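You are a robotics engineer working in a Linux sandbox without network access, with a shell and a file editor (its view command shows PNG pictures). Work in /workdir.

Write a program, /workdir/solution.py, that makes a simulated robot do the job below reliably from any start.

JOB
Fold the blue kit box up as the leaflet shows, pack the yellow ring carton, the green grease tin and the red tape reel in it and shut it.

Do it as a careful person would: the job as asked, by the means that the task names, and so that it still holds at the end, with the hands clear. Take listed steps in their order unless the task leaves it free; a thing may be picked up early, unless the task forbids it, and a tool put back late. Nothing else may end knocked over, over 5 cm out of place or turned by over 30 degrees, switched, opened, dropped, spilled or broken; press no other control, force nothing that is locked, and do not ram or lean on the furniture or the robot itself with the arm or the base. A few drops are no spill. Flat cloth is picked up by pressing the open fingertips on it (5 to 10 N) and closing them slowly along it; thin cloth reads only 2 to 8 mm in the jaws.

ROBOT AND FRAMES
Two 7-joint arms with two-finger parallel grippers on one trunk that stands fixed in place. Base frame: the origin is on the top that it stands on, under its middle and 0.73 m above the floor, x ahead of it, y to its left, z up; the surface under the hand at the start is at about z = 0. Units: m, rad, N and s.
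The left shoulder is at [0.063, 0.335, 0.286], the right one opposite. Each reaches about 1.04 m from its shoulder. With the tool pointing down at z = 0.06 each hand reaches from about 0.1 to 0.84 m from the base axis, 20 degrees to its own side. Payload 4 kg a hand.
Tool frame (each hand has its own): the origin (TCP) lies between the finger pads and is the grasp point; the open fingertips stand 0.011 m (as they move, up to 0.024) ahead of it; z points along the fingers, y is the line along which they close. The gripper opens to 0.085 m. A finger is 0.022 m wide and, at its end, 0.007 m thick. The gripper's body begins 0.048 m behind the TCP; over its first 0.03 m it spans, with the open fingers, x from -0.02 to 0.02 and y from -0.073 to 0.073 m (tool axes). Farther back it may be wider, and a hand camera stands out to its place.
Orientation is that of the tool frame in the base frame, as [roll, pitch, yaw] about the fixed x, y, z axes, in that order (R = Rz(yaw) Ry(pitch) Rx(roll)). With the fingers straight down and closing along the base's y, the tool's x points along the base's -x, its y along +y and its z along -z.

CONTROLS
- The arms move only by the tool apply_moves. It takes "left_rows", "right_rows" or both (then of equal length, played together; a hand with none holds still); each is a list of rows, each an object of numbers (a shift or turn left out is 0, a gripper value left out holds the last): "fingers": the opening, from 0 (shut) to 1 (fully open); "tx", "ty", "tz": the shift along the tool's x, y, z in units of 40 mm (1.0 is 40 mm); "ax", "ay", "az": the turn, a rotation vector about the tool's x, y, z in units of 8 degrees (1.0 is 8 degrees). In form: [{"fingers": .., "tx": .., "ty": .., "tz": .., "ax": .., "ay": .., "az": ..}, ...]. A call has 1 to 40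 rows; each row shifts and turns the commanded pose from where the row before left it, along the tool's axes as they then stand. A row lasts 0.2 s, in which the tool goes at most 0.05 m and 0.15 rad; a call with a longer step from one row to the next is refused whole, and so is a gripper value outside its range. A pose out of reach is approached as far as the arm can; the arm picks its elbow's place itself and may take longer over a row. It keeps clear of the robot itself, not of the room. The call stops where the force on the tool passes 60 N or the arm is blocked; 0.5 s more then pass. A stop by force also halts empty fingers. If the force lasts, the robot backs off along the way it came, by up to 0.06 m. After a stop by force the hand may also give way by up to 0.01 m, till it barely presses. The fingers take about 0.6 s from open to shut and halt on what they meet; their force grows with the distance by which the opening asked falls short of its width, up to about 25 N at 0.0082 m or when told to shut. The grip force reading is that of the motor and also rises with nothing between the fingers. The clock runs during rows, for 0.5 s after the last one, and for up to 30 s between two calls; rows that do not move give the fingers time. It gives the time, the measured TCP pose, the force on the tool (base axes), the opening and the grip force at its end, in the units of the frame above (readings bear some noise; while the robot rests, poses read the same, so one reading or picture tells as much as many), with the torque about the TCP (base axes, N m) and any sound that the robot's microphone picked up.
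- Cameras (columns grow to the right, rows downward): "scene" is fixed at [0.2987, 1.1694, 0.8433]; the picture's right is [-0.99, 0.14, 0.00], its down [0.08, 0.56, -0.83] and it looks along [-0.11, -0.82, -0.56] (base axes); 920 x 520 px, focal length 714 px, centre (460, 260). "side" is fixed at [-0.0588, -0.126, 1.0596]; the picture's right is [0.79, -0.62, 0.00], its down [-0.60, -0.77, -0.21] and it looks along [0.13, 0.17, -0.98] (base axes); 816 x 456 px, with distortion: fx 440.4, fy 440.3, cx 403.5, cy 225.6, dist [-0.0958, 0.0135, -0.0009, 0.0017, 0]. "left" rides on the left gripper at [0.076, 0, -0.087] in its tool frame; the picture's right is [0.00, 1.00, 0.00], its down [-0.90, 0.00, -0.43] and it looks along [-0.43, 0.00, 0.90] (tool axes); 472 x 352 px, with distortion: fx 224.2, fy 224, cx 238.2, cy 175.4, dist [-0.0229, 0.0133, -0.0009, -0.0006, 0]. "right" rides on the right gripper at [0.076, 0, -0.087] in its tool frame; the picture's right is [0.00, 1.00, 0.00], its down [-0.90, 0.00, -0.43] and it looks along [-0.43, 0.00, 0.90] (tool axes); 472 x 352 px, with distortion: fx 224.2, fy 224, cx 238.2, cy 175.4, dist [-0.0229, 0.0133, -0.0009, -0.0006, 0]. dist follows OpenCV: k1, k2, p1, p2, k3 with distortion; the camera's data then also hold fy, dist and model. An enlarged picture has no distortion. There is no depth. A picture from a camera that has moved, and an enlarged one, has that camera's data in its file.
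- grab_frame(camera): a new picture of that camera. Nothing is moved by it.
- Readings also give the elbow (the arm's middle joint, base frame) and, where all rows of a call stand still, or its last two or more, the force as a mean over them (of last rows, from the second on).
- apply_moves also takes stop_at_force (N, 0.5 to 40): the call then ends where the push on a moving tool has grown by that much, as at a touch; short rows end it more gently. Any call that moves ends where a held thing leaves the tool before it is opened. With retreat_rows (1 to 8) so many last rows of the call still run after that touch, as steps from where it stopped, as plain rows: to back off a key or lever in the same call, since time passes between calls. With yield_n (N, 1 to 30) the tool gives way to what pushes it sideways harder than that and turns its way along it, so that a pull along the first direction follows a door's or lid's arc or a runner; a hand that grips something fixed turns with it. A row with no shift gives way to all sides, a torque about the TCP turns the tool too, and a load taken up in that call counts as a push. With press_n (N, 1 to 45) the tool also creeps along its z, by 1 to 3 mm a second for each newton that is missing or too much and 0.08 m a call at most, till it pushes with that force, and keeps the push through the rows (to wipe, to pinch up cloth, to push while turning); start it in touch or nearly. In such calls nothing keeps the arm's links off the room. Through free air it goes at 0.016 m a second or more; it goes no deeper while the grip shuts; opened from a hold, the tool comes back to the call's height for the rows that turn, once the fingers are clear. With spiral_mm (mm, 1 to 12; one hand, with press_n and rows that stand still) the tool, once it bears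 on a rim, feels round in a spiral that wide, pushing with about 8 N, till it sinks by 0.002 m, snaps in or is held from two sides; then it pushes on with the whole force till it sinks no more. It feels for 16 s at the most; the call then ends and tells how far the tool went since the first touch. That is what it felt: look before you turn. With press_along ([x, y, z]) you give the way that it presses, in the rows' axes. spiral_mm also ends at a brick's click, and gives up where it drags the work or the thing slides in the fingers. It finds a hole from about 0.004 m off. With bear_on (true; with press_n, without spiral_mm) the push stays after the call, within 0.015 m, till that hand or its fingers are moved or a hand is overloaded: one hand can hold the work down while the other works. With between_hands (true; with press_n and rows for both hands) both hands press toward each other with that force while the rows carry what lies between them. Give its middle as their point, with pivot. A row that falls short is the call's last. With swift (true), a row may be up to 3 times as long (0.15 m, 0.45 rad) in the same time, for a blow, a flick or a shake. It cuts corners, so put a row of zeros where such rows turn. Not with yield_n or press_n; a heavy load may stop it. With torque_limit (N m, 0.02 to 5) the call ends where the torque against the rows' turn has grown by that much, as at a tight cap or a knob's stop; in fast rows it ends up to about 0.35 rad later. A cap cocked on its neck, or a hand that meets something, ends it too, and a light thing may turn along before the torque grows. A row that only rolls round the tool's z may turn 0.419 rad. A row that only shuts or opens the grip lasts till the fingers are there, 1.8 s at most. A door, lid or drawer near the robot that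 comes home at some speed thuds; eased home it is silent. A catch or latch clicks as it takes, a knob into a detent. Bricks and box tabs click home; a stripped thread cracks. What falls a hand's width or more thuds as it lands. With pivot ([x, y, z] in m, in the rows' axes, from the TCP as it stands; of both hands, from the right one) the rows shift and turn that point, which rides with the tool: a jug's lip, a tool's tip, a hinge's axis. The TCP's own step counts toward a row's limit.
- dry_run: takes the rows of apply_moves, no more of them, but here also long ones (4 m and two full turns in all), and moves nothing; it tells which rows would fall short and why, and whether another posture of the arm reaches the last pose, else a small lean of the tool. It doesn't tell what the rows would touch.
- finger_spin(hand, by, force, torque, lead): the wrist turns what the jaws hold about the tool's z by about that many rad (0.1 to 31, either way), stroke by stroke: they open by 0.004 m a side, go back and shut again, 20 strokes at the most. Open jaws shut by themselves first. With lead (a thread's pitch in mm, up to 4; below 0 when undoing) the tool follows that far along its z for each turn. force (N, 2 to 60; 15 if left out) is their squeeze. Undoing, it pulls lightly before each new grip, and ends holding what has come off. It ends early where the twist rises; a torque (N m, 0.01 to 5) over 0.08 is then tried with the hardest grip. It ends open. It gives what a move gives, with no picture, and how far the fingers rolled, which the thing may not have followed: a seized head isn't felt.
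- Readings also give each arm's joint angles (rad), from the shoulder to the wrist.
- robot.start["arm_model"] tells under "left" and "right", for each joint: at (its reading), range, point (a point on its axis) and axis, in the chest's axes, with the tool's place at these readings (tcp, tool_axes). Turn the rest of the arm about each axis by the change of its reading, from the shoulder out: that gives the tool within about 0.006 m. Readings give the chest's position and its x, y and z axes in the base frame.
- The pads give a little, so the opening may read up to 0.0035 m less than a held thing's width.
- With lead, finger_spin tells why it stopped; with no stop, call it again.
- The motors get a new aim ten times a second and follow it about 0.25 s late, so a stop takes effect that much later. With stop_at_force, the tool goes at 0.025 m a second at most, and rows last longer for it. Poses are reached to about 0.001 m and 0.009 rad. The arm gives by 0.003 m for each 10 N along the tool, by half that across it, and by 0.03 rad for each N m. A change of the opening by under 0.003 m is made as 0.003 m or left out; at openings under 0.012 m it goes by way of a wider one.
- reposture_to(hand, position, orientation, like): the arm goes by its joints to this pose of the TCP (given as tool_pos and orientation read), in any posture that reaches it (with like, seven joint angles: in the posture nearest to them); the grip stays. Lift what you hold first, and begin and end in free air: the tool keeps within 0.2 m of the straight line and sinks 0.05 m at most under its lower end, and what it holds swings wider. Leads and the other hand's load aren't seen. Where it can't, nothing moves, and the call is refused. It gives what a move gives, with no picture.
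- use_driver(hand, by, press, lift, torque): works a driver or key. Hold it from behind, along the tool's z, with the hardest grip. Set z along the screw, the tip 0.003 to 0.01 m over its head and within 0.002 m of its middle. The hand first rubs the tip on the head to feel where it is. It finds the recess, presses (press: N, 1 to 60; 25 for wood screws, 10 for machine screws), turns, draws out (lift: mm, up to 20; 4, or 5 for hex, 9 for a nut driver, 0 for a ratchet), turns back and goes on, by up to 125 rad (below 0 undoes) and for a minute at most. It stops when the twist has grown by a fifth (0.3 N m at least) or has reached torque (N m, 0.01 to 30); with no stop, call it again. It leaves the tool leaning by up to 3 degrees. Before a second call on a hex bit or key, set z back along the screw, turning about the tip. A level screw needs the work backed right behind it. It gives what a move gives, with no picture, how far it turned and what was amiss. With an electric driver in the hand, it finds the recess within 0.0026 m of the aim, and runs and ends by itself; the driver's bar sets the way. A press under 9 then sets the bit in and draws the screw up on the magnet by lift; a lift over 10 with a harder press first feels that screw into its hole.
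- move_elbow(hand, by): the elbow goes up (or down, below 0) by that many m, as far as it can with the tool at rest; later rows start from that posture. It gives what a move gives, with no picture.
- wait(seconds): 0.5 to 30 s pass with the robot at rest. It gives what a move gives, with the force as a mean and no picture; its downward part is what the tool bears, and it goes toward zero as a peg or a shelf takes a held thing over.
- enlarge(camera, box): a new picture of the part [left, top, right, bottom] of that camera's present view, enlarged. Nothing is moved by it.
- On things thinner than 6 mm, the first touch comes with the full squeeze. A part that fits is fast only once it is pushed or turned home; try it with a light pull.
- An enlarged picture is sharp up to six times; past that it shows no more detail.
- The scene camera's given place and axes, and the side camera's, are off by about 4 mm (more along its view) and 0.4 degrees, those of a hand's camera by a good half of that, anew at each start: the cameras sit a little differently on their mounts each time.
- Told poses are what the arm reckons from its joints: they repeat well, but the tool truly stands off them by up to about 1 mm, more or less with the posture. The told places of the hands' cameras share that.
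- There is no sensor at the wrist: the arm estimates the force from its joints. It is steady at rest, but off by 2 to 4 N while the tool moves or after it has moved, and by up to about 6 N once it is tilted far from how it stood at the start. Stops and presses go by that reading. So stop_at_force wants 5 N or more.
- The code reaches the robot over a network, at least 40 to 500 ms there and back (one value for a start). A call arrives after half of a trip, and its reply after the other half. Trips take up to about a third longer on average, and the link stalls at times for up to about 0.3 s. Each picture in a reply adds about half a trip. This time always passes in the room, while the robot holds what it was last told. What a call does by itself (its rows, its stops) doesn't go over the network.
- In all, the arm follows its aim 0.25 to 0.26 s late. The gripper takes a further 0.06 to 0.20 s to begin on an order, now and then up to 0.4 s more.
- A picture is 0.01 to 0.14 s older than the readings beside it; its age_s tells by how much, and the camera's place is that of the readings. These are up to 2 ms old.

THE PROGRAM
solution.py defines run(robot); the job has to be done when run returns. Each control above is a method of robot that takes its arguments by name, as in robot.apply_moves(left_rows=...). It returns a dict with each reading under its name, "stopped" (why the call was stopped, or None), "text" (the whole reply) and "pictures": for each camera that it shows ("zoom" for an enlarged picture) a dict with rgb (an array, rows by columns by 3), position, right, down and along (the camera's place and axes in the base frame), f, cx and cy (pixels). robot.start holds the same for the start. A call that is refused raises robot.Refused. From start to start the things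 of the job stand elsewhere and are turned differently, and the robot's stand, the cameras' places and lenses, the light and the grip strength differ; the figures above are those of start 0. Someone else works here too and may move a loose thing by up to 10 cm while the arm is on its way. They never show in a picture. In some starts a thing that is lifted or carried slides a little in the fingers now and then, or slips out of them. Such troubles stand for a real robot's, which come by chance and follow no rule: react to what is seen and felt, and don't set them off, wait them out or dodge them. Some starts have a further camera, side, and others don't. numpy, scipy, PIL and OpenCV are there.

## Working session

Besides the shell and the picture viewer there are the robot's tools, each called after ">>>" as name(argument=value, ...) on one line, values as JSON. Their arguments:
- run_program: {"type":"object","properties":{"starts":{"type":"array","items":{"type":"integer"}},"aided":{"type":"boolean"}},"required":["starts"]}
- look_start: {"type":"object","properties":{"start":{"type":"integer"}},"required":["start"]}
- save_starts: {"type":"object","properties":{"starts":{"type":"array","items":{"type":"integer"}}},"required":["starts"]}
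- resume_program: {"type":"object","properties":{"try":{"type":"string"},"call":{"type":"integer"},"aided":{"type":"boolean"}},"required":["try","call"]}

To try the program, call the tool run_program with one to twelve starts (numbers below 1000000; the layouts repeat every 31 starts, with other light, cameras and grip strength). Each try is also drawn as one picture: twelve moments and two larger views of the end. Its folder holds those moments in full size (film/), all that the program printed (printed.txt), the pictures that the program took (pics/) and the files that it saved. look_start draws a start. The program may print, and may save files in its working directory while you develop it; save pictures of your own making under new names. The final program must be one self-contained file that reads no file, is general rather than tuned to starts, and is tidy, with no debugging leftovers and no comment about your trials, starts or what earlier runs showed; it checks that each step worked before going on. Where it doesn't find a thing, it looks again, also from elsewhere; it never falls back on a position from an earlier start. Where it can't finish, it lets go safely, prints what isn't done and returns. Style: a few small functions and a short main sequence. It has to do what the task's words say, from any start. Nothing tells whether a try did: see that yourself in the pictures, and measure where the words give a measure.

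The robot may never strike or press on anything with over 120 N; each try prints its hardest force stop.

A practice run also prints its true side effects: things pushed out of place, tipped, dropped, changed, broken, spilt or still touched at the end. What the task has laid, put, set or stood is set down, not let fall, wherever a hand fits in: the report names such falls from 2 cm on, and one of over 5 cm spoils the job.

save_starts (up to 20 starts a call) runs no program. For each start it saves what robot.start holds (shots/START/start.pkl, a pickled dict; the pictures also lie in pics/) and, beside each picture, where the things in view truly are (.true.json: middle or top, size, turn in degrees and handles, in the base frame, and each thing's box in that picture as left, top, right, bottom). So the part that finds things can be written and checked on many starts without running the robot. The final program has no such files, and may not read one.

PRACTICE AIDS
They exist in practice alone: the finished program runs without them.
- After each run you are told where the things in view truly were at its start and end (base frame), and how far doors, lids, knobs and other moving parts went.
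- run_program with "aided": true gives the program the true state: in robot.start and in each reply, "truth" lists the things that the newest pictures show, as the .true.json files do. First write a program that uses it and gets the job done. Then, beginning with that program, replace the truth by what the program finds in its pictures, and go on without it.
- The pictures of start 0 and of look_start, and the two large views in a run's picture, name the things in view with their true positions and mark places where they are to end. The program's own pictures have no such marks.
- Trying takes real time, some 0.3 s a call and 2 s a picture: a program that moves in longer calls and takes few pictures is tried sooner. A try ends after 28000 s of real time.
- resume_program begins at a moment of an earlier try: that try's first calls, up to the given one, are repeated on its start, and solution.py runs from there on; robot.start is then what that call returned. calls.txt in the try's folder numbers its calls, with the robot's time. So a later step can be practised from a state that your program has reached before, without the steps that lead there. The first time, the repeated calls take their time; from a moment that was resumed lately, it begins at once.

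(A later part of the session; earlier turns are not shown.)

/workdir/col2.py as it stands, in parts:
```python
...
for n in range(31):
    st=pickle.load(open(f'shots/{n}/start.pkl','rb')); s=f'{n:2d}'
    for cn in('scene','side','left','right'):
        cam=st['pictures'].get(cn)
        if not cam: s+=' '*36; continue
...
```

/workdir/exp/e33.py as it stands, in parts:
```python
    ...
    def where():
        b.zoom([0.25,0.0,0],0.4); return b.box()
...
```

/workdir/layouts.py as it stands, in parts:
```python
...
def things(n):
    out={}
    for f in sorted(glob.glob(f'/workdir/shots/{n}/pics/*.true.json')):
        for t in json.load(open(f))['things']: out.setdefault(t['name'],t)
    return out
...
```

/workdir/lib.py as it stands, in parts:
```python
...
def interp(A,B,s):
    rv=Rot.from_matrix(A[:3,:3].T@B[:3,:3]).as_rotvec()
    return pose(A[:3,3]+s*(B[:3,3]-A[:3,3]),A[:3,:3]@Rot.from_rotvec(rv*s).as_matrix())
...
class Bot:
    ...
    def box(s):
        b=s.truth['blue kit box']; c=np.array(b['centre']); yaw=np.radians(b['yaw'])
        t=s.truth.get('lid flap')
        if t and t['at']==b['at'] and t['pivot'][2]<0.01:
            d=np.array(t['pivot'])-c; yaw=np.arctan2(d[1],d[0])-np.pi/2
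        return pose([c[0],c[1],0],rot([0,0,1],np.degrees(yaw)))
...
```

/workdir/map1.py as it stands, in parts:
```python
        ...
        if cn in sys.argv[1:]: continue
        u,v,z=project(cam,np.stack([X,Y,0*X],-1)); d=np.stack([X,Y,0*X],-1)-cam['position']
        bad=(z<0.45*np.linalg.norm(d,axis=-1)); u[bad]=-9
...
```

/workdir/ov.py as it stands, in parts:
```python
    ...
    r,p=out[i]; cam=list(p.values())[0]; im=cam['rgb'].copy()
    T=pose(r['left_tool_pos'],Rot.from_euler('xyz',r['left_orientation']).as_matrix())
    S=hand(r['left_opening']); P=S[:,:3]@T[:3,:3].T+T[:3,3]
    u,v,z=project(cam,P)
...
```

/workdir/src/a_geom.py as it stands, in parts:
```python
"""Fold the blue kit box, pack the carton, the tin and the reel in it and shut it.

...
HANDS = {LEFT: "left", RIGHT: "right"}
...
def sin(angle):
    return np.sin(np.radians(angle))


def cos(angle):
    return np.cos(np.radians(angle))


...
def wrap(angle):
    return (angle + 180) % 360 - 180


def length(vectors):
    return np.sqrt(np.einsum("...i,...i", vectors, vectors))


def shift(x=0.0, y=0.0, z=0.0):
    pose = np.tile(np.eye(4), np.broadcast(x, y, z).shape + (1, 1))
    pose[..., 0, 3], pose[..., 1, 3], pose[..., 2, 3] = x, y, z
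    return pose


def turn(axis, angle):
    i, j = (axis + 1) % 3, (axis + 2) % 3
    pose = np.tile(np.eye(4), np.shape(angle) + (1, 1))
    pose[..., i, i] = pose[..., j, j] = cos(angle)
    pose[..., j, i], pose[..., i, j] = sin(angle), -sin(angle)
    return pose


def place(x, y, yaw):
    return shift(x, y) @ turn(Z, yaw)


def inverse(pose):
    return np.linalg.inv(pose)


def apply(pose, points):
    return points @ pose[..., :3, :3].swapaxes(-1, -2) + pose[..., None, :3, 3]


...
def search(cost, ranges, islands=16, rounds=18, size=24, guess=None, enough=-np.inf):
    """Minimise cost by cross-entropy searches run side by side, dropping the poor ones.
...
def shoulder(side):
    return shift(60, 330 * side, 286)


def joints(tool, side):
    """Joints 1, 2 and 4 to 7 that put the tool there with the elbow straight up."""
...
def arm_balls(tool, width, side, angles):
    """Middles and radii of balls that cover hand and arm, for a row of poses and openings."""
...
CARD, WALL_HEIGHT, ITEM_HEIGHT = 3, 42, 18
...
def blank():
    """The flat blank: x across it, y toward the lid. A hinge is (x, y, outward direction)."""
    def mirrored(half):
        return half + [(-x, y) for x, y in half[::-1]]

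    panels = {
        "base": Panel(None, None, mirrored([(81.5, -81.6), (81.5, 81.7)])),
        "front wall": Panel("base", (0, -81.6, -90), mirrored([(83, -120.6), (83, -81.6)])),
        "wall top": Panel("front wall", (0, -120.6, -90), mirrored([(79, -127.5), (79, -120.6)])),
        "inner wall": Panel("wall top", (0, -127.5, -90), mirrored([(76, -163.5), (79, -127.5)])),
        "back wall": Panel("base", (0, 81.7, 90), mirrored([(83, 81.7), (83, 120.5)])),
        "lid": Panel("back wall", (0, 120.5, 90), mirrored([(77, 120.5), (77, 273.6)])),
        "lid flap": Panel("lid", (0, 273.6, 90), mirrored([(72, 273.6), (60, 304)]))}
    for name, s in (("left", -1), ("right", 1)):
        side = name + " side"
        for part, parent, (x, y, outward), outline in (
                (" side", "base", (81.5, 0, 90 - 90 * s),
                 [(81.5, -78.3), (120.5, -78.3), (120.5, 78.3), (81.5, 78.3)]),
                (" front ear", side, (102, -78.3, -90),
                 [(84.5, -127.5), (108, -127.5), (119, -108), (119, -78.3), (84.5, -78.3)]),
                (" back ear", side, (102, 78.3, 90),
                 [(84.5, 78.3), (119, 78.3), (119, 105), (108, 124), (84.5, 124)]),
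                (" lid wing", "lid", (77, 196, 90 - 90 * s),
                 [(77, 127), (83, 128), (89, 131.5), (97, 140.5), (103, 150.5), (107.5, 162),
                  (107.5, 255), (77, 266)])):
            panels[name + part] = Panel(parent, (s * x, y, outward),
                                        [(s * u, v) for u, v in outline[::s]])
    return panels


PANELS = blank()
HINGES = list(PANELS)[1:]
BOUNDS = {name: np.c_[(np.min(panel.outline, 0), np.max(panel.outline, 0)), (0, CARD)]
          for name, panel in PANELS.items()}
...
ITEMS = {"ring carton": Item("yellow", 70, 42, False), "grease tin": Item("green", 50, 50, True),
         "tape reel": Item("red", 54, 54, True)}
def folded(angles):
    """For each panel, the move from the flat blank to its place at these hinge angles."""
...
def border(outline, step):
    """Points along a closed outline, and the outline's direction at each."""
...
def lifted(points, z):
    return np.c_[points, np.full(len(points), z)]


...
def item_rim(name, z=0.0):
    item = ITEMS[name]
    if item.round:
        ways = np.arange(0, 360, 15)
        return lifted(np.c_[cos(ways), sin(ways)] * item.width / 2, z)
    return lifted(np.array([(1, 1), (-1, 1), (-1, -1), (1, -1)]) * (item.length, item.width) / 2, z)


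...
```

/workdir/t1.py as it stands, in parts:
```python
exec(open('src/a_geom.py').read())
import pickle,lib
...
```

```bash
cd /workdir; cat > src/b_vision.py <<'EOF'


# ---------------------------------------------------------------- pictures

class Picture:
    """An undistorted picture, sorted by colour, with the place of its camera."""

    def __init__(self, camera, data, mount, robot_balls):
        self.camera, self.robot_balls = camera, robot_balls
        self.told = shift(*np.multiply(data["position"], 1000))
        axes = np.transpose([data["right"], data["down"], data["along"]])
        self.told[:3, :3] = Rotation.from_matrix(axes).as_matrix()
        self.pose = self.told @ mount
        self.focal = np.array([data["f"], data.get("fy", data["f"])])
        self.centre = np.array([data["cx"], data["cy"]]) - 0.5
        lens = np.eye(3)
        lens[:2, :2], lens[:2, 2] = np.diag(self.focal), self.centre
        rgb = cv2.undistort(np.ascontiguousarray(data["rgb"]), lens,
                            np.array(data.get("dist", np.zeros(5)), float)).astype(np.float32)
        self.size = np.array(rgb.shape[1::-1])
        self.sort_colours(rgb)

    def sort_colours(self, rgb):
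        """The wood of the table serves as the white balance."""
        logs = np.log(cv2.GaussianBlur(rgb, (0, 0), 0.8) + 8)
        red, blue = logs[..., 0] - logs[..., 1], logs[..., 2] - logs[..., 1]
        wood = (red - blue > 0.5) & (abs(red + 0.7 * blue) < 0.3)
        cast = 0.07, -0.11
        if wood.mean() > 0.05:
            wood &= red - blue > np.median((red - blue)[wood])
            cast = np.median(red[wood]) - 0.255, np.median(blue[wood]) + 0.37
        red, blue = red - cast[0], blue - cast[1]
        warmth, tint, lit = red - blue, red + 0.69 * blue, logs.max(-1) > 4
        self.colours = {"blue": warmth < -0.42,
                        "wood": (warmth > 0.28) & (abs(tint) < 0.12) & lit,
                        "yellow": (tint < -0.13) & (red > -0.1) & (blue < -0.22) & lit,
                        "green": (red < -0.2) & (blue < 0.05),
                        "red": (red > 0.35) & (tint > 0.28) & lit}
        self.card = cv2.GaussianBlur(rgb[..., 2] - 0.4 * rgb[..., 0], (0, 0), 0.6)
        self.coolness = -warmth

    def project(self, points, pose=None):
        """Pixels of points; those behind the camera land far outside the picture."""
        local = apply(inverse(self.pose if pose is None else pose), points)
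        return local[..., :2] / np.maximum(local[..., 2:], 1e-3) * self.focal + self.centre

    def rays(self, pixels):
        rays = lifted((pixels - self.centre) / self.focal, 1) @ self.pose[:3, :3].T
        return rays / length(rays)[:, None]

    def holds(self, pixels, margin=0):
        return ((pixels >= margin) & (pixels <= self.size - 1 - margin)).all(-1)

    def read(self, image, pixels, order=0):
        return ndimage.map_coordinates(image.astype(np.float32, copy=False),
                                       np.moveaxis(pixels[..., ::-1], -1, 0), order=order)

    def hidden(self, points):
        """Whether the robot stands between the camera and each point."""
        middles, radii = self.robot_balls
        middles, points = middles - self.pose[:3, 3], points - self.pose[:3, 3]
        along = (points / length(points)[:, None]) @ middles.T
        covered = (middles ** 2).sum(-1) - along ** 2 < (radii + 1) ** 2
        return (covered & (along > 0) & (length(middles) > radii + 5)
                & (along < length(points)[:, None])).any(-1)


def from_above(pictures, colour, points):
    """Whether any picture shows this colour at each of the points."""
    return np.any([picture.read(picture.colours[colour], picture.project(points))
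                   for picture in pictures], 0)


def grid(low, high, step):
    ticks = [np.arange(a, b, step) for a, b in zip(low, high)]
    return np.stack(np.meshgrid(*ticks, [0.0], indexing="ij"), -1)[..., 0, :]


# ---------------------------------------------------------------- finding the box

def prisms():
    """Each panel, and each tab, as (panel, outline, bounding planes, which faces are blue)."""
    shapes = [(name, panel.outline) for name, panel in PANELS.items()]
    shapes += [("inner wall", [(x, -166.5), (x + 34, -166.5), (x + 34, -163.5), (x, -163.5)])
               for x in (-62, 28)]
    for name, outline in shapes:
        middles, ways = border(outline, 1000)
        normals = ways[:, ::-1] * (1, -1)
        planes = np.r_[np.c_[lifted(normals, 0), -(normals * middles).sum(1)],
                       [(0, 0, -1, 0), (0, 0, 1, -CARD)]]
        joined = [any(cv2.pointPolygonTest(np.float32(other), tuple(point), False) > 0
                      for _, other in shapes) for point in middles + 0.5 * normals]
        yield name, outline, planes, np.array(joined + [True, True])


PRISMS = list(prisms())


def cast_rays(origin, rays, poses):
    """How far each ray goes until it meets the box, and whether it is blue there."""
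    depth, blue = np.full(len(rays), np.inf), np.zeros(len(rays), bool)
    for name, _, planes, blue_faces in PRISMS:
        planes = planes @ inverse(poses[name])
        rate = rays @ planes[:, :3].T + 1e-12
        reach = -(planes[:, :3] @ origin + planes[:, 3]) / rate
        entry = np.where(rate < 0, reach, -np.inf)
        hit = entry.max(1) < np.minimum(np.where(rate > 0, reach, np.inf).min(1), depth)
        depth[hit], blue[hit] = entry[hit].max(1), blue_faces[entry[hit].argmax(1)]
    return depth, blue


def edge_marks():
    """Points on the edges of both faces of the flat blank: panel, point and direction."""
    marks = [(list(PANELS).index(name), *point, z, *way, 0) for name, outline, _, _ in PRISMS
             for point, way in zip(*border(outline, 5)) for z in (0, CARD)]
    marks = np.array(marks)
    return marks[:, 0].astype(int), marks[:, 1:4], marks[:, 4:]


MARK_PANEL, MARK_POINT, MARK_WAY = edge_marks()


def box_state(values):
    """Panel poses in the room from x, y, yaw and the hinge angles."""
    values = np.moveaxis(values, -1, 0)
    return {name: place(*values[:3]) @ pose
            for name, pose in folded(dict(zip(HINGES, values[3:]))).items()}


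def marks_at(poses, marks, ahead=0):
    stack = np.stack(list(poses.values()), -3)[..., MARK_PANEL[marks], :, :]
    return apply(stack, (MARK_POINT + ahead * MARK_WAY)[marks, None])[..., 0, :]


def blue_borders(picture, poses):
    """The marks at which blue should end in the picture: index, pixel and outward normal."""
    marks = np.arange(len(MARK_PANEL))
    points = marks_at(poses, marks)
    marks = marks[picture.holds(picture.project(points), 5) & ~picture.hidden(points)]
    pixels, eye = picture.project(points[marks]), picture.pose[:3, 3]
    normals = (picture.project(marks_at(poses, marks, 1)) - pixels)[:, ::-1] * (1, -1)
    normals /= length(normals)[:, None] + 1e-9
    depths, blue = zip(*(cast_rays(eye, picture.rays(pixels + s * normals), poses) for s in (-.2, .2)))
    seen = (blue[0] != blue[1]) & (np.minimum(*depths) > length(points[marks] - eye) - 4)
    return marks[seen], pixels[seen], (normals * np.where(blue[0], 1, -1)[:, None])[seen]


def border_offsets(picture, pixels, normals, reach):
    """How many pixels farther out the blue really ends; NaN where no such border is near."""
    steps = np.arange(-reach - 2, reach + 2.1, 0.5)
    line = pixels[:, None] + steps[:, None] * normals[:, None]
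    card, cool = picture.read(picture.card, line, 1), picture.read(picture.coolness, line, 1)
    drop = card[:, :-2] - card[:, 2:]
    before, here, after = drop[:, 2:-4], drop[:, 3:-3], drop[:, 4:-2]
    good = ((here >= before) & (here > after) & (here > 0.08 * card[:, :-8] + 1.5)
            & (cool[:, :-8] > 0.4) & (cool[:, :-8] - np.minimum(cool[:, 8:], cool[:, 6:-2]) > 0.2))
    best = np.where(good, here / (1 + (steps[4:-4] / reach) ** 2), -1).argmax(1)[:, None]
    before, here, after, good = (np.take_along_axis(a, best, 1)[:, 0] for a in (before, here, after, good))
    peak = steps[4:-4][best[:, 0]] + 0.25 * (after - before) / (2 * here - before - after + 1e-6)
    return np.where(good, peak, np.nan)


def agreement(pictures, values):
    """For each expected bit of border: its panel, and whether the pictures show it there."""
    poses, panels, found = box_state(values), [], []
    for picture in pictures:
        marks, pixels, normals = blue_borders(picture, poses)
        panels.append(MARK_PANEL[marks])
        found.append(abs(border_offsets(picture, pixels, normals, 2)) < 1.5)
    return np.concatenate(panels), np.concatenate(found)


def mount_pose(values):
    x, y, z, a, b, c = np.moveaxis(values, -1, 0)
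    return shift(x, y, z) @ turn(X, a) @ turn(Y, b) @ turn(Z, c)


def fit_borders(pictures, values, doubt, cameras=()):
    """Fit the box's values, each within its doubt, and the mounts of the named cameras."""
    count = len(values)
    prior = np.r_[values, np.zeros(6 * len(cameras))]
    doubt = np.r_[doubt, [2.5, 2.5, 2.5, 0.3, 0.3, 0.3] * len(cameras)]
    values = prior.copy()
    for reach in (9, 7, 5, 3, 2, 2):
        nudged = values + 0.01 * np.r_[np.zeros((1, len(values))), np.eye(len(values))]
        poses = box_state(nudged[:, :count])
        matrix, vector = np.diag(doubt ** -2.0), (prior - values) / doubt ** 2
        for picture in pictures:
            eyes = picture.pose[None]
            if picture.camera in cameras:
                at = count + 6 * cameras.index(picture.camera)
                eyes = picture.told @ mount_pose(nudged[:, at:at + 6])
                picture.pose = eyes[0]
            marks, pixels, normals = blue_borders(picture, {name: p[0] for name, p in poses.items()})
            offsets = border_offsets(picture, pixels, normals, reach)
            slopes = ((picture.project(marks_at(poses, marks), eyes)[1:] - pixels) * normals).sum(-1) / 0.01
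            weights = np.nan_to_num(0.5 / (1 + (3 * offsets / reach) ** 2))
            matrix += (slopes * weights) @ slopes.T
            vector += slopes @ (weights * np.nan_to_num(offsets))
        values += np.linalg.solve(matrix, vector)
    return values[:count], dict(zip(cameras, mount_pose(values[count:].reshape(-1, 6))))


def rough_place(pictures, values, reach, twist):
    """The place, within reach and twist of values, at which the box covers most blue."""
    faces = []
    for name, pose in folded(dict(zip(HINGES, values[3:]))).items():
        points = grid(BOUNDS[name][0, :2] + 4, BOUNDS[name][1, :2], 22).reshape(-1, 3)
        faces.append(apply(pose, points + (0, 0, CARD)))
    faces = np.vstack(faces)
    blues = [cv2.GaussianBlur(np.float32(p.colours["blue"]) - 1.5 * np.float32(p.colours["wood"]),
                              (0, 0), 2) for p in pictures]

    def cost(p):
        points = apply(place(p.x, p.y, p.yaw)[:, 0], faces)
        votes = sum(picture.read(blue, picture.project(points)) for picture, blue in zip(pictures, blues))
        return -np.clip(votes, -1.5, 1).mean(-1)

    x, y, yaw = values[:3]
    best, _ = search(cost, {"x": (x - reach, x + reach), "y": (y - reach, y + reach),
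                            "yaw": (yaw - twist, yaw + twist)}, islands=32, rounds=20)
    return np.r_[best.x, best.y, best.yaw, values[3:]]


def scan_hinge(pictures, values, name):
    """The angle of one hinge that the pictures bear out best; its present one if they don't tell."""
    def score(angle):
        _, found = agreement(pictures, np.r_[values[:at], angle, values[at + 1:]])
        return found.sum() - 0.7 * (~found).sum()

    at = 3 + HINGES.index(name)
    angles = np.r_[values[at], np.arange(0, 106, 3.5)]
    scores = np.array([score(angle) for angle in angles]) - 0.04 * abs(angles - values[at])
    return angles[scores.argmax()]


# ---------------------------------------------------------------- finding the items

Sighting = namedtuple("Sighting", "x y z yaw doubt")
COMPASS = np.c_[cos(np.arange(0, 360, 10)), sin(np.arange(0, 360, 10))]


def fit_item(picture, name, pixels):
    """The place at which the item's outline fits round these pixels."""
    def misfit(values):
        x, y, z, yaw = values
        outline = picture.project(apply(shift(z=z) @ place(x, y, yaw), rims))
        return np.r_[((outline @ COMPASS.T).max(0) - extent) * scale, z / 3]

    rims = np.r_[item_rim(name), item_rim(name, ITEM_HEIGHT)]
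    extent = (pixels @ COMPASS.T).max(0)
    eye, ray = picture.pose[:3, 3], picture.rays(pixels.mean(0)[None])[0]
    distance = (eye[2] - ITEM_HEIGHT / 2) / max(-ray[2], 0.05)
    scale = distance / picture.focal[0]
    if not 500 < len(pixels) * scale ** 2 < 15000:
        return None
    fit = min((least_squares(misfit, [*(eye + distance * ray)[:2], 0, yaw], loss="soft_l1", max_nfev=25)
               for yaw in ([0] if ITEMS[name].round else [0, 60, 120])), key=lambda f: f.cost)
    return Sighting(*fit.x, np.abs(fit.fun).mean() + distance / 300)


def sightings(pictures, name):
    """Everything of the item's colour and about its shape, surest first."""
    found = []
    for picture in pictures:
        mask = cv2.morphologyEx(np.uint8(picture.colours[ITEMS[name].colour]), cv2.MORPH_CLOSE,
                                np.ones((5, 5)))
        count, labels, stats, _ = cv2.connectedComponentsWithStats(mask)
        for label in range(1, count):
            if stats[label, cv2.CC_STAT_AREA] > 40:
                found.append(fit_item(picture, name, np.argwhere(labels == label)[:, ::-1]))
    return sorted((s for s in found if s and s.doubt < 10), key=lambda s: s.doubt)


# ---------------------------------------------------------------- the room

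def signed_distance(solid, step):
    outside, inside = ndimage.distance_transform_edt(~solid), ndimage.distance_transform_edt(solid)
    return np.float32(step * np.where(solid, 0.5 - inside, outside - 0.5))


class Room:
    """The table, the walls at its back and ends, and whatever stands on it for good."""
    STEP = 10
    STAND_HEIGHT, STAND_SLOPE, CLUTTER_HEIGHT = 275, 1.96, 100

    def __init__(self, pictures, box, items):
        self.pictures, self.box = pictures, box
        self.find_table()
        self.low = np.array([-950.0, -1100.0, 0.0])
        cells = grid(self.low[:2], (950, 1100), self.STEP)
        points = apply(self.frame, cells)
        on_table = ((cells[..., :2] > self.extent[0]) & (cells[..., :2] < self.extent[1])).all(-1)
        trunk = self.trunk_heights(points, 0)
        bare = from_above(pictures, "wood", points) | self.under_blank(points, 15)
        bare |= self.trunk_heights(points, 25) > 0
        for item in items:
            bare |= length(points[..., :2] - item[:2]) < 60
        taken = ndimage.binary_opening(on_table & ~bare, np.ones((3, 3)))
        heights = np.maximum(self.clutter_heights(taken), trunk)
        heights[(cells[..., 0] > self.extent[1, 0]) | (cells[..., 1] < self.extent[0, 1])
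                | (cells[..., 1] > self.extent[1, 1])] = 2000
        self.heights = heights
        self.space = signed_distance(np.arange(0, 800, self.STEP) < heights[..., None], self.STEP)
        self.floor = signed_distance(taken | ~on_table, self.STEP)[..., None]
        self.into = (inverse(self.frame @ shift(*self.low))[:3] / self.STEP).astype(np.float32)

    def under_blank(self, points, margin):
        x, y, _ = np.moveaxis(apply(inverse(self.box), points), -1, 0)
        return (abs(x) < np.interp(y, (-165, -128, 124, 255, 304), (76, 120, 120, 108, 60)) + margin) & (
            abs(y - 69) < 235 + margin)

    @staticmethod
    def trunk_heights(points, margin):
        """The arms' feet and the mast between them."""
        x, y = points[..., 0], abs(points[..., 1])
        return np.select([(x < 30 + margin) & (x > -350) & (y < 35 + margin),
                          np.hypot(x - 60, y - 330) < 52 + margin,
                          (np.hypot(x, y) < 54 + margin) | (abs(x) < 88 + margin) & (y < 28 + margin)],
                         [2000, 330, 120])

    def find_table(self):
        """frame has its x across the table toward the back wall; extent is the table in it."""
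        points = grid((-900, -1100), (1100, 1100), self.STEP)
        wood = ndimage.binary_opening(from_above(self.pictures, "wood", points), np.ones((4, 4)))
        labels, _ = ndimage.label(wood)
        wood &= np.bincount(labels.ravel())[labels] > 150
        ways = np.arange(0, 180, 0.5)
        across = points[wood][:, :2] @ np.array([cos(ways), sin(ways)])
        way = ways[np.ptp(np.percentile(across, (0.5, 99.5), axis=0), axis=0).argmin()]
        print_on_leaflet = from_above(self.pictures, "blue", points) & ~self.under_blank(points, 30)
        offsets = apply(turn(Z, -way), points[print_on_leaflet] - self.box[:3, 3])
        self.frame = turn(Z, way + 180 * (np.sign(offsets[abs(offsets[:, 1]) < 500, 0]).sum() < 0))
        feet = apply(inverse(self.frame), np.array([shoulder(side)[:3, 3] for side in HANDS]))[:, :2]
        known = np.r_[apply(inverse(self.frame), points[wood])[:, :2], feet + (60, 150), feet - (0, 150)]
        self.extent = np.array([known.min(0), known.max(0)]) + [[-5], [5]]

    def clutter_heights(self, taken):
        """What reaches far back is a leaflet's stand, which slopes away; the rest is low."""
        runs, _ = ndimage.label(taken, [[0, 1, 0]] * 3)
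        rows = np.indices(taken.shape)[0]
        behind = rows - ndimage.minimum(rows, runs, np.arange(runs.max() + 1))[runs]
        slope = np.minimum(self.STAND_SLOPE * self.STEP * (behind + 1), self.STAND_HEIGHT)
        deep = np.bincount(runs.ravel())[runs] * self.STEP > 110
        heights = taken * np.where(deep, slope, self.CLUTTER_HEIGHT)
        return ndimage.grey_dilation(heights, (1, 5))

    def lookup(self, field, points):
        cells = self.into[:, :3] @ points.reshape(-1, 3).T.astype(np.float32) + self.into[:, 3:] + 0.5
        index = np.ravel_multi_index(cells.astype(int), field.shape, mode="clip")
        return field.ravel()[index].reshape(points.shape[:-1])

    def gap(self, points):
        return self.lookup(self.space, points)

    def floor_gap(self, points):
        """How far inside the bare table top each point lies, seen from above."""
        return self.lookup(self.floor, points)
EOF
cat > t2.py <<'EOF'
exec(open('src/a_geom.py').read()+open('src/b_vision.py').read())
import pickle,time,sys
from layouts import things
np.set_printoptions(precision=1,suppress=True,linewidth=200)
def balls(st):
    out=[]
    for side,h in HANDS.items():
        T=shift(*np.multiply(st[h+'_tool_pos'],1000)); T[:3,:3]=Rotation.from_euler('xyz',st[h+'_orientation']).as_matrix()
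        m,r=arm_balls(T[None],st[h+'_opening']*1000,side,joints(T[None],side)); out.append((m[0],r))
    return tuple(map(np.concatenate,zip(*out)))
ims=[]
for n in range(31):
    st=pickle.load(open(f'shots/{n}/start.pkl','rb')); T=things(n); t0=time.time()
    pics=[Picture(k,d,shift(),balls(st)) for k,d in st['pictures'].items() if k not in sys.argv[1:]]
    v=rough_place(pics,np.r_[250,0,0,np.zeros(14)],550,200); t1=time.time()
    b=T['blue kit box']; s=f"{n} box {np.r_[v[:2]-np.multiply(b['centre'][:2],1000),wrap(v[2]-b['yaw'])]}"
    its=[]
    for name,it in ITEMS.items():
        S=sightings(pics,name); t=T.get(it.colour+' '+name)
        s+=f" | {len(S)}"
        if S and t: its.append(S[0]); s+=f" {np.subtract(S[0][:2],np.multiply(t['centre'][:2],1000))} {S[0].doubt:.1f}"+('' if it.round else f" {wrap(2*(S[0].yaw-t['yaw']))/2:.0f}")
    t2=time.time(); room=Room(pics,place(*v[:3]),its); print(s,f'{t1-t0:.1f} {t2-t1:.1f} {time.time()-t2:.1f}',np.ptp(room.extent,axis=0))
    P=grid((-700,-1100),(1000,1100),7)[::-1,::-1]; H=room.lookup(room.heights[...,None],P); F=room.floor_gap(P)
    im=np.zeros(H.shape+(3,),np.uint8); im[F>0]=(150,100,50); im[H>0]=np.clip(H[H>0,None]*.6+60,0,255); im[room.under_blank(P,0)&(H==0)]=(60,120,255)
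    l=T.get('leaflet'); px=lambda p:np.round(np.c_[(1100-p[:,1])/7,(1000-p[:,0])/7]).astype(np.int32)
    if l: cv2.polylines(im,[px(apply(place(l['centre'][0]*1000,l['centre'][1]*1000,l['yaw']),np.array([(-210,-96,0),(210,-96,0),(210,96,0),(-210,96,0)])))],True,(255,0,0))
    cv2.putText(im,str(n),(3,18),0,0.6,(0,200,0),2); ims.append(im)
ims+=[ims[0]*0]*5
cv2.imwrite('v/m.png',np.vstack([np.hstack(ims[i:i+6]) for i in range(0,36,6)])[...,::-1])
EOF
python3 t2.py side
```

```text
0 box [-3.6 -0.5  0.1] | 1 [-3.3 -3.6] 4.2 -0 | 1 [ -70.3 -376.5] 9.0 | 1 [-11.2 -69.1] 7.6 0.4 0.1 0.9 [ 717.  1387.9]
1 box [ 2.8 -3.4 -0. ] | 1 [ 14.7 -15.2] 6.1 -1 | 1 [24.8 -4.9] 2.5 | 2 [ 1.2 -2.4] 2.3 0.4 0.1 0.9 [ 724.2 1432.8]
2 box [-8.2  3.6  2.6] | 1 [-4.2  3. ] 4.4 0 | 1 [  86.8 -153.8] 7.0 | 0 0.4 0.0 0.8 [ 720. 1380.]
3 box [-0.8 -2.1  1.5] | 1 [1.5 2.2] 4.4 -0 | 2 [-0.  -2.9] 2.0 | 2 [2.2 0.1] 2.2 0.5 0.1 0.8 [ 723.4 1391.7]
4 box [-5.6 -4.1 -0.4] | 1 [-2.4 -5.8] 3.0 0 | 1 [   1.7 -192.6] 5.9 | 1 [ -25.8 -131.5] 6.5 0.4 0.1 1.1 [ 700. 1240.]
5 box [-0.2  0.2  0.8] | 2 [ 2.3 -1. ] 4.7 -1 | 3 [ 40.1 -43.1] 3.2 | 2 [12.5 -3.5] 2.8 0.5 0.2 0.9 [ 735.3 2057. ]
6 box [-3.5  1.1  0.7] | 3 [-2.7 -0.4] 3.6 -0 | 2 [ -4.8 -22.6] 2.6 | 1 [ -19.3 -108.3] 7.1 0.5 0.2 1.1 [ 700. 1450.]
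7 box [ 3.1 -2.4  0.4] | 1 [11.6 -5.1] 6.2 1 | 1 [8.4 9. ] 2.4 | 1 [7.3 2. ] 2.9 0.5 0.1 1.0 [ 722.8 1461.4]
8 box [ 2.9 -9.1 -0.2] | 0 | 1 [  92.3 -122. ] 6.0 | 1 [ 53.1 -71.1] 5.9 0.5 0.1 0.8 [ 751.4 1331. ]
9 box [-13.4   0.8   1.2] | 2 [ 587.8 -325.1] 5.5 -32 | 2 [27.7  4.5] 2.7 | 2 [-3.1  0. ] 1.9 0.4 0.1 0.7 [ 726.8 1497. ]
10 box [ 0.9 -2.5  1.6] | 1 [-5.2 -4.8] 4.9 -1 | 1 [-23.   -5.9] 4.4 | 1 [-24.2  -2.4] 5.5 0.3 0.1 0.6 [ 724.4 1681.9]
11 box [ 2.1  4.5 -0.5] | 2 [2.8 8. ] 4.5 0 | 2 [  1.6 -16.1] 2.3 | 1 [ -2.8 -76.6] 8.4 0.4 0.1 0.9 [ 705.7 1411.2]
12 box [-7.1  6.8  0.4] | 2 [-7.   7.3] 3.4 1 | 3 [ 31. -47.] 3.0 | 2 [ 7.4 -0.5] 2.1 0.6 0.3 0.7 [ 703.  1390.4]
13 box [-19.2   3.    0.8] | 1 [-10.6   2.4] 6.1 1 | 0 | 1 [ 20.4 -47.1] 9.5 0.4 0.0 0.7 [ 720. 1490.]
14 box [-2.  -5.9  1.3] | 1 [ 50.8 -74.2] 7.3 -6 | 0 | 1 [  34.5 -125.3] 8.0 0.4 0.1 0.8 [ 728.  1336.7]
15 box [-1.6  1.  -0.1] | 2 [-1.6  0.8] 2.1 0 | 1 [17.1 10.6] 4.3 | 1 [13.1  0.6] 5.3 0.5 0.1 1.0 [ 700. 1640.]
16 box [5.1 0.  0.1] | 2 [ 6.8 -2.3] 3.5 -0 | 3 [23.1  8.7] 2.3 | 1 [11.7 -7.1] 3.2 0.5 0.1 0.7 [ 717.1 1411.6]
17 box [-2.2 -1.7  1.4] | 1 [ 5.8 -1.3] 4.9 2 | 1 [32.2 -0.6] 4.4 | 1 [28.8  6.8] 5.1 0.4 0.2 0.9 [ 718.6 1583.1]
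18 box [-2.8  2.7 -0. ] | 1 [1.7 3. ] 3.3 -0 | 2 [ 20.6 -19.5] 2.4 | 3 [36.2 -1.4] 3.6 0.4 0.1 0.8 [ 716.5 1401.8]
19 box [  6.9 -11.3  -0. ] | 1 [11.3 -5. ] 5.9 -1 | 1 [ 149.8 -314.4] 9.7 | 0 0.5 0.1 1.0 [ 724.4 1452.3]
20 box [-1.9  5.9  1.4] | 1 [-33.1   9.6] 5.4 2 | 2 [11.5 -4.1] 2.2 | 3 [-11.    3.2] 3.7 0.5 0.2 0.8 [ 725.  1972.3]
21 box [1.4 1.9 1. ] | 1 [-3.5 -5.7] 3.6 1 | 1 [ -18.5 -113.5] 5.6 | 3 [ -1.6 -29.7] 5.0 0.4 0.1 0.9 [ 706.5 1239.3]
22 box [ 4.4 -7.   0.5] | 1 [ 7.9 -5.2] 4.6 1 | 2 [19.6  6. ] 2.4 | 2 [-1.2 -0.3] 1.7 0.4 0.1 0.7 [ 717.4 1983.1]
23 box [-11.5   2.8  -0.4] | 2 [-17.2  12.1] 5.1 1 | 3 [24.7  9.9] 2.4 | 2 [ 0.3 -2.4] 2.4 0.3 0.1 0.6 [ 717.1 1516.1]
24 box [ -1.9 -12.3   2.7] | 1 [  1.2 -14.9] 4.5 0 | 0 | 1 [  59.5 -124.6] 8.7 0.4 0.0 1.4 [ 710. 1320.]
25 box [-2.  -4.4  0. ] | 3 [ 1.3 -6.4] 4.5 0 | 1 [11.  14.2] 4.1 | 1 [ 2. -1.] 2.6 0.5 0.2 0.5 [ 700. 1690.]
26 box [ -7.6 -16.    0.8] | 1 [-3.7 -5.7] 3.7 0 | 1 [ 10.6 105.5] 5.9 | 1 [21.  79.3] 7.2 0.3 0.0 0.6 [ 700.2 1183.9]
27 box [-8.  12.   1.7] | 1 [-6.1  9.6] 3.1 -1 | 1 [ 186.3 -253.1] 8.5 | 1 [ 159.5 -206.5] 6.5 0.3 0.0 0.6 [ 720. 1200.]
28 box [-0.1  0.8 -0.7] | 1 [3.4 4. ] 3.1 0 | 2 [  -7.9 -116.4] 5.7 | 1 [ -21.9 -113.6] 6.9 0.3 0.1 0.6 [ 710. 1320.]
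29 box [-1.1  6.1 -0.9] | 1 [0.2 1.6] 3.4 -0 | 1 [ -37.3 -109.9] 6.2 | 2 [ 0.3 -8.1] 2.9 0.3 0.1 0.7 [ 700. 1360.]
30 box [-3.5 -4.   0.9] | 2 [-6.5 -4.9] 5.7 -2 | 2 [17.8  4.4] 4.4 | 2 [-0.8 -5.1] 4.1 0.4 0.1 0.7 [ 710. 1580.]
```

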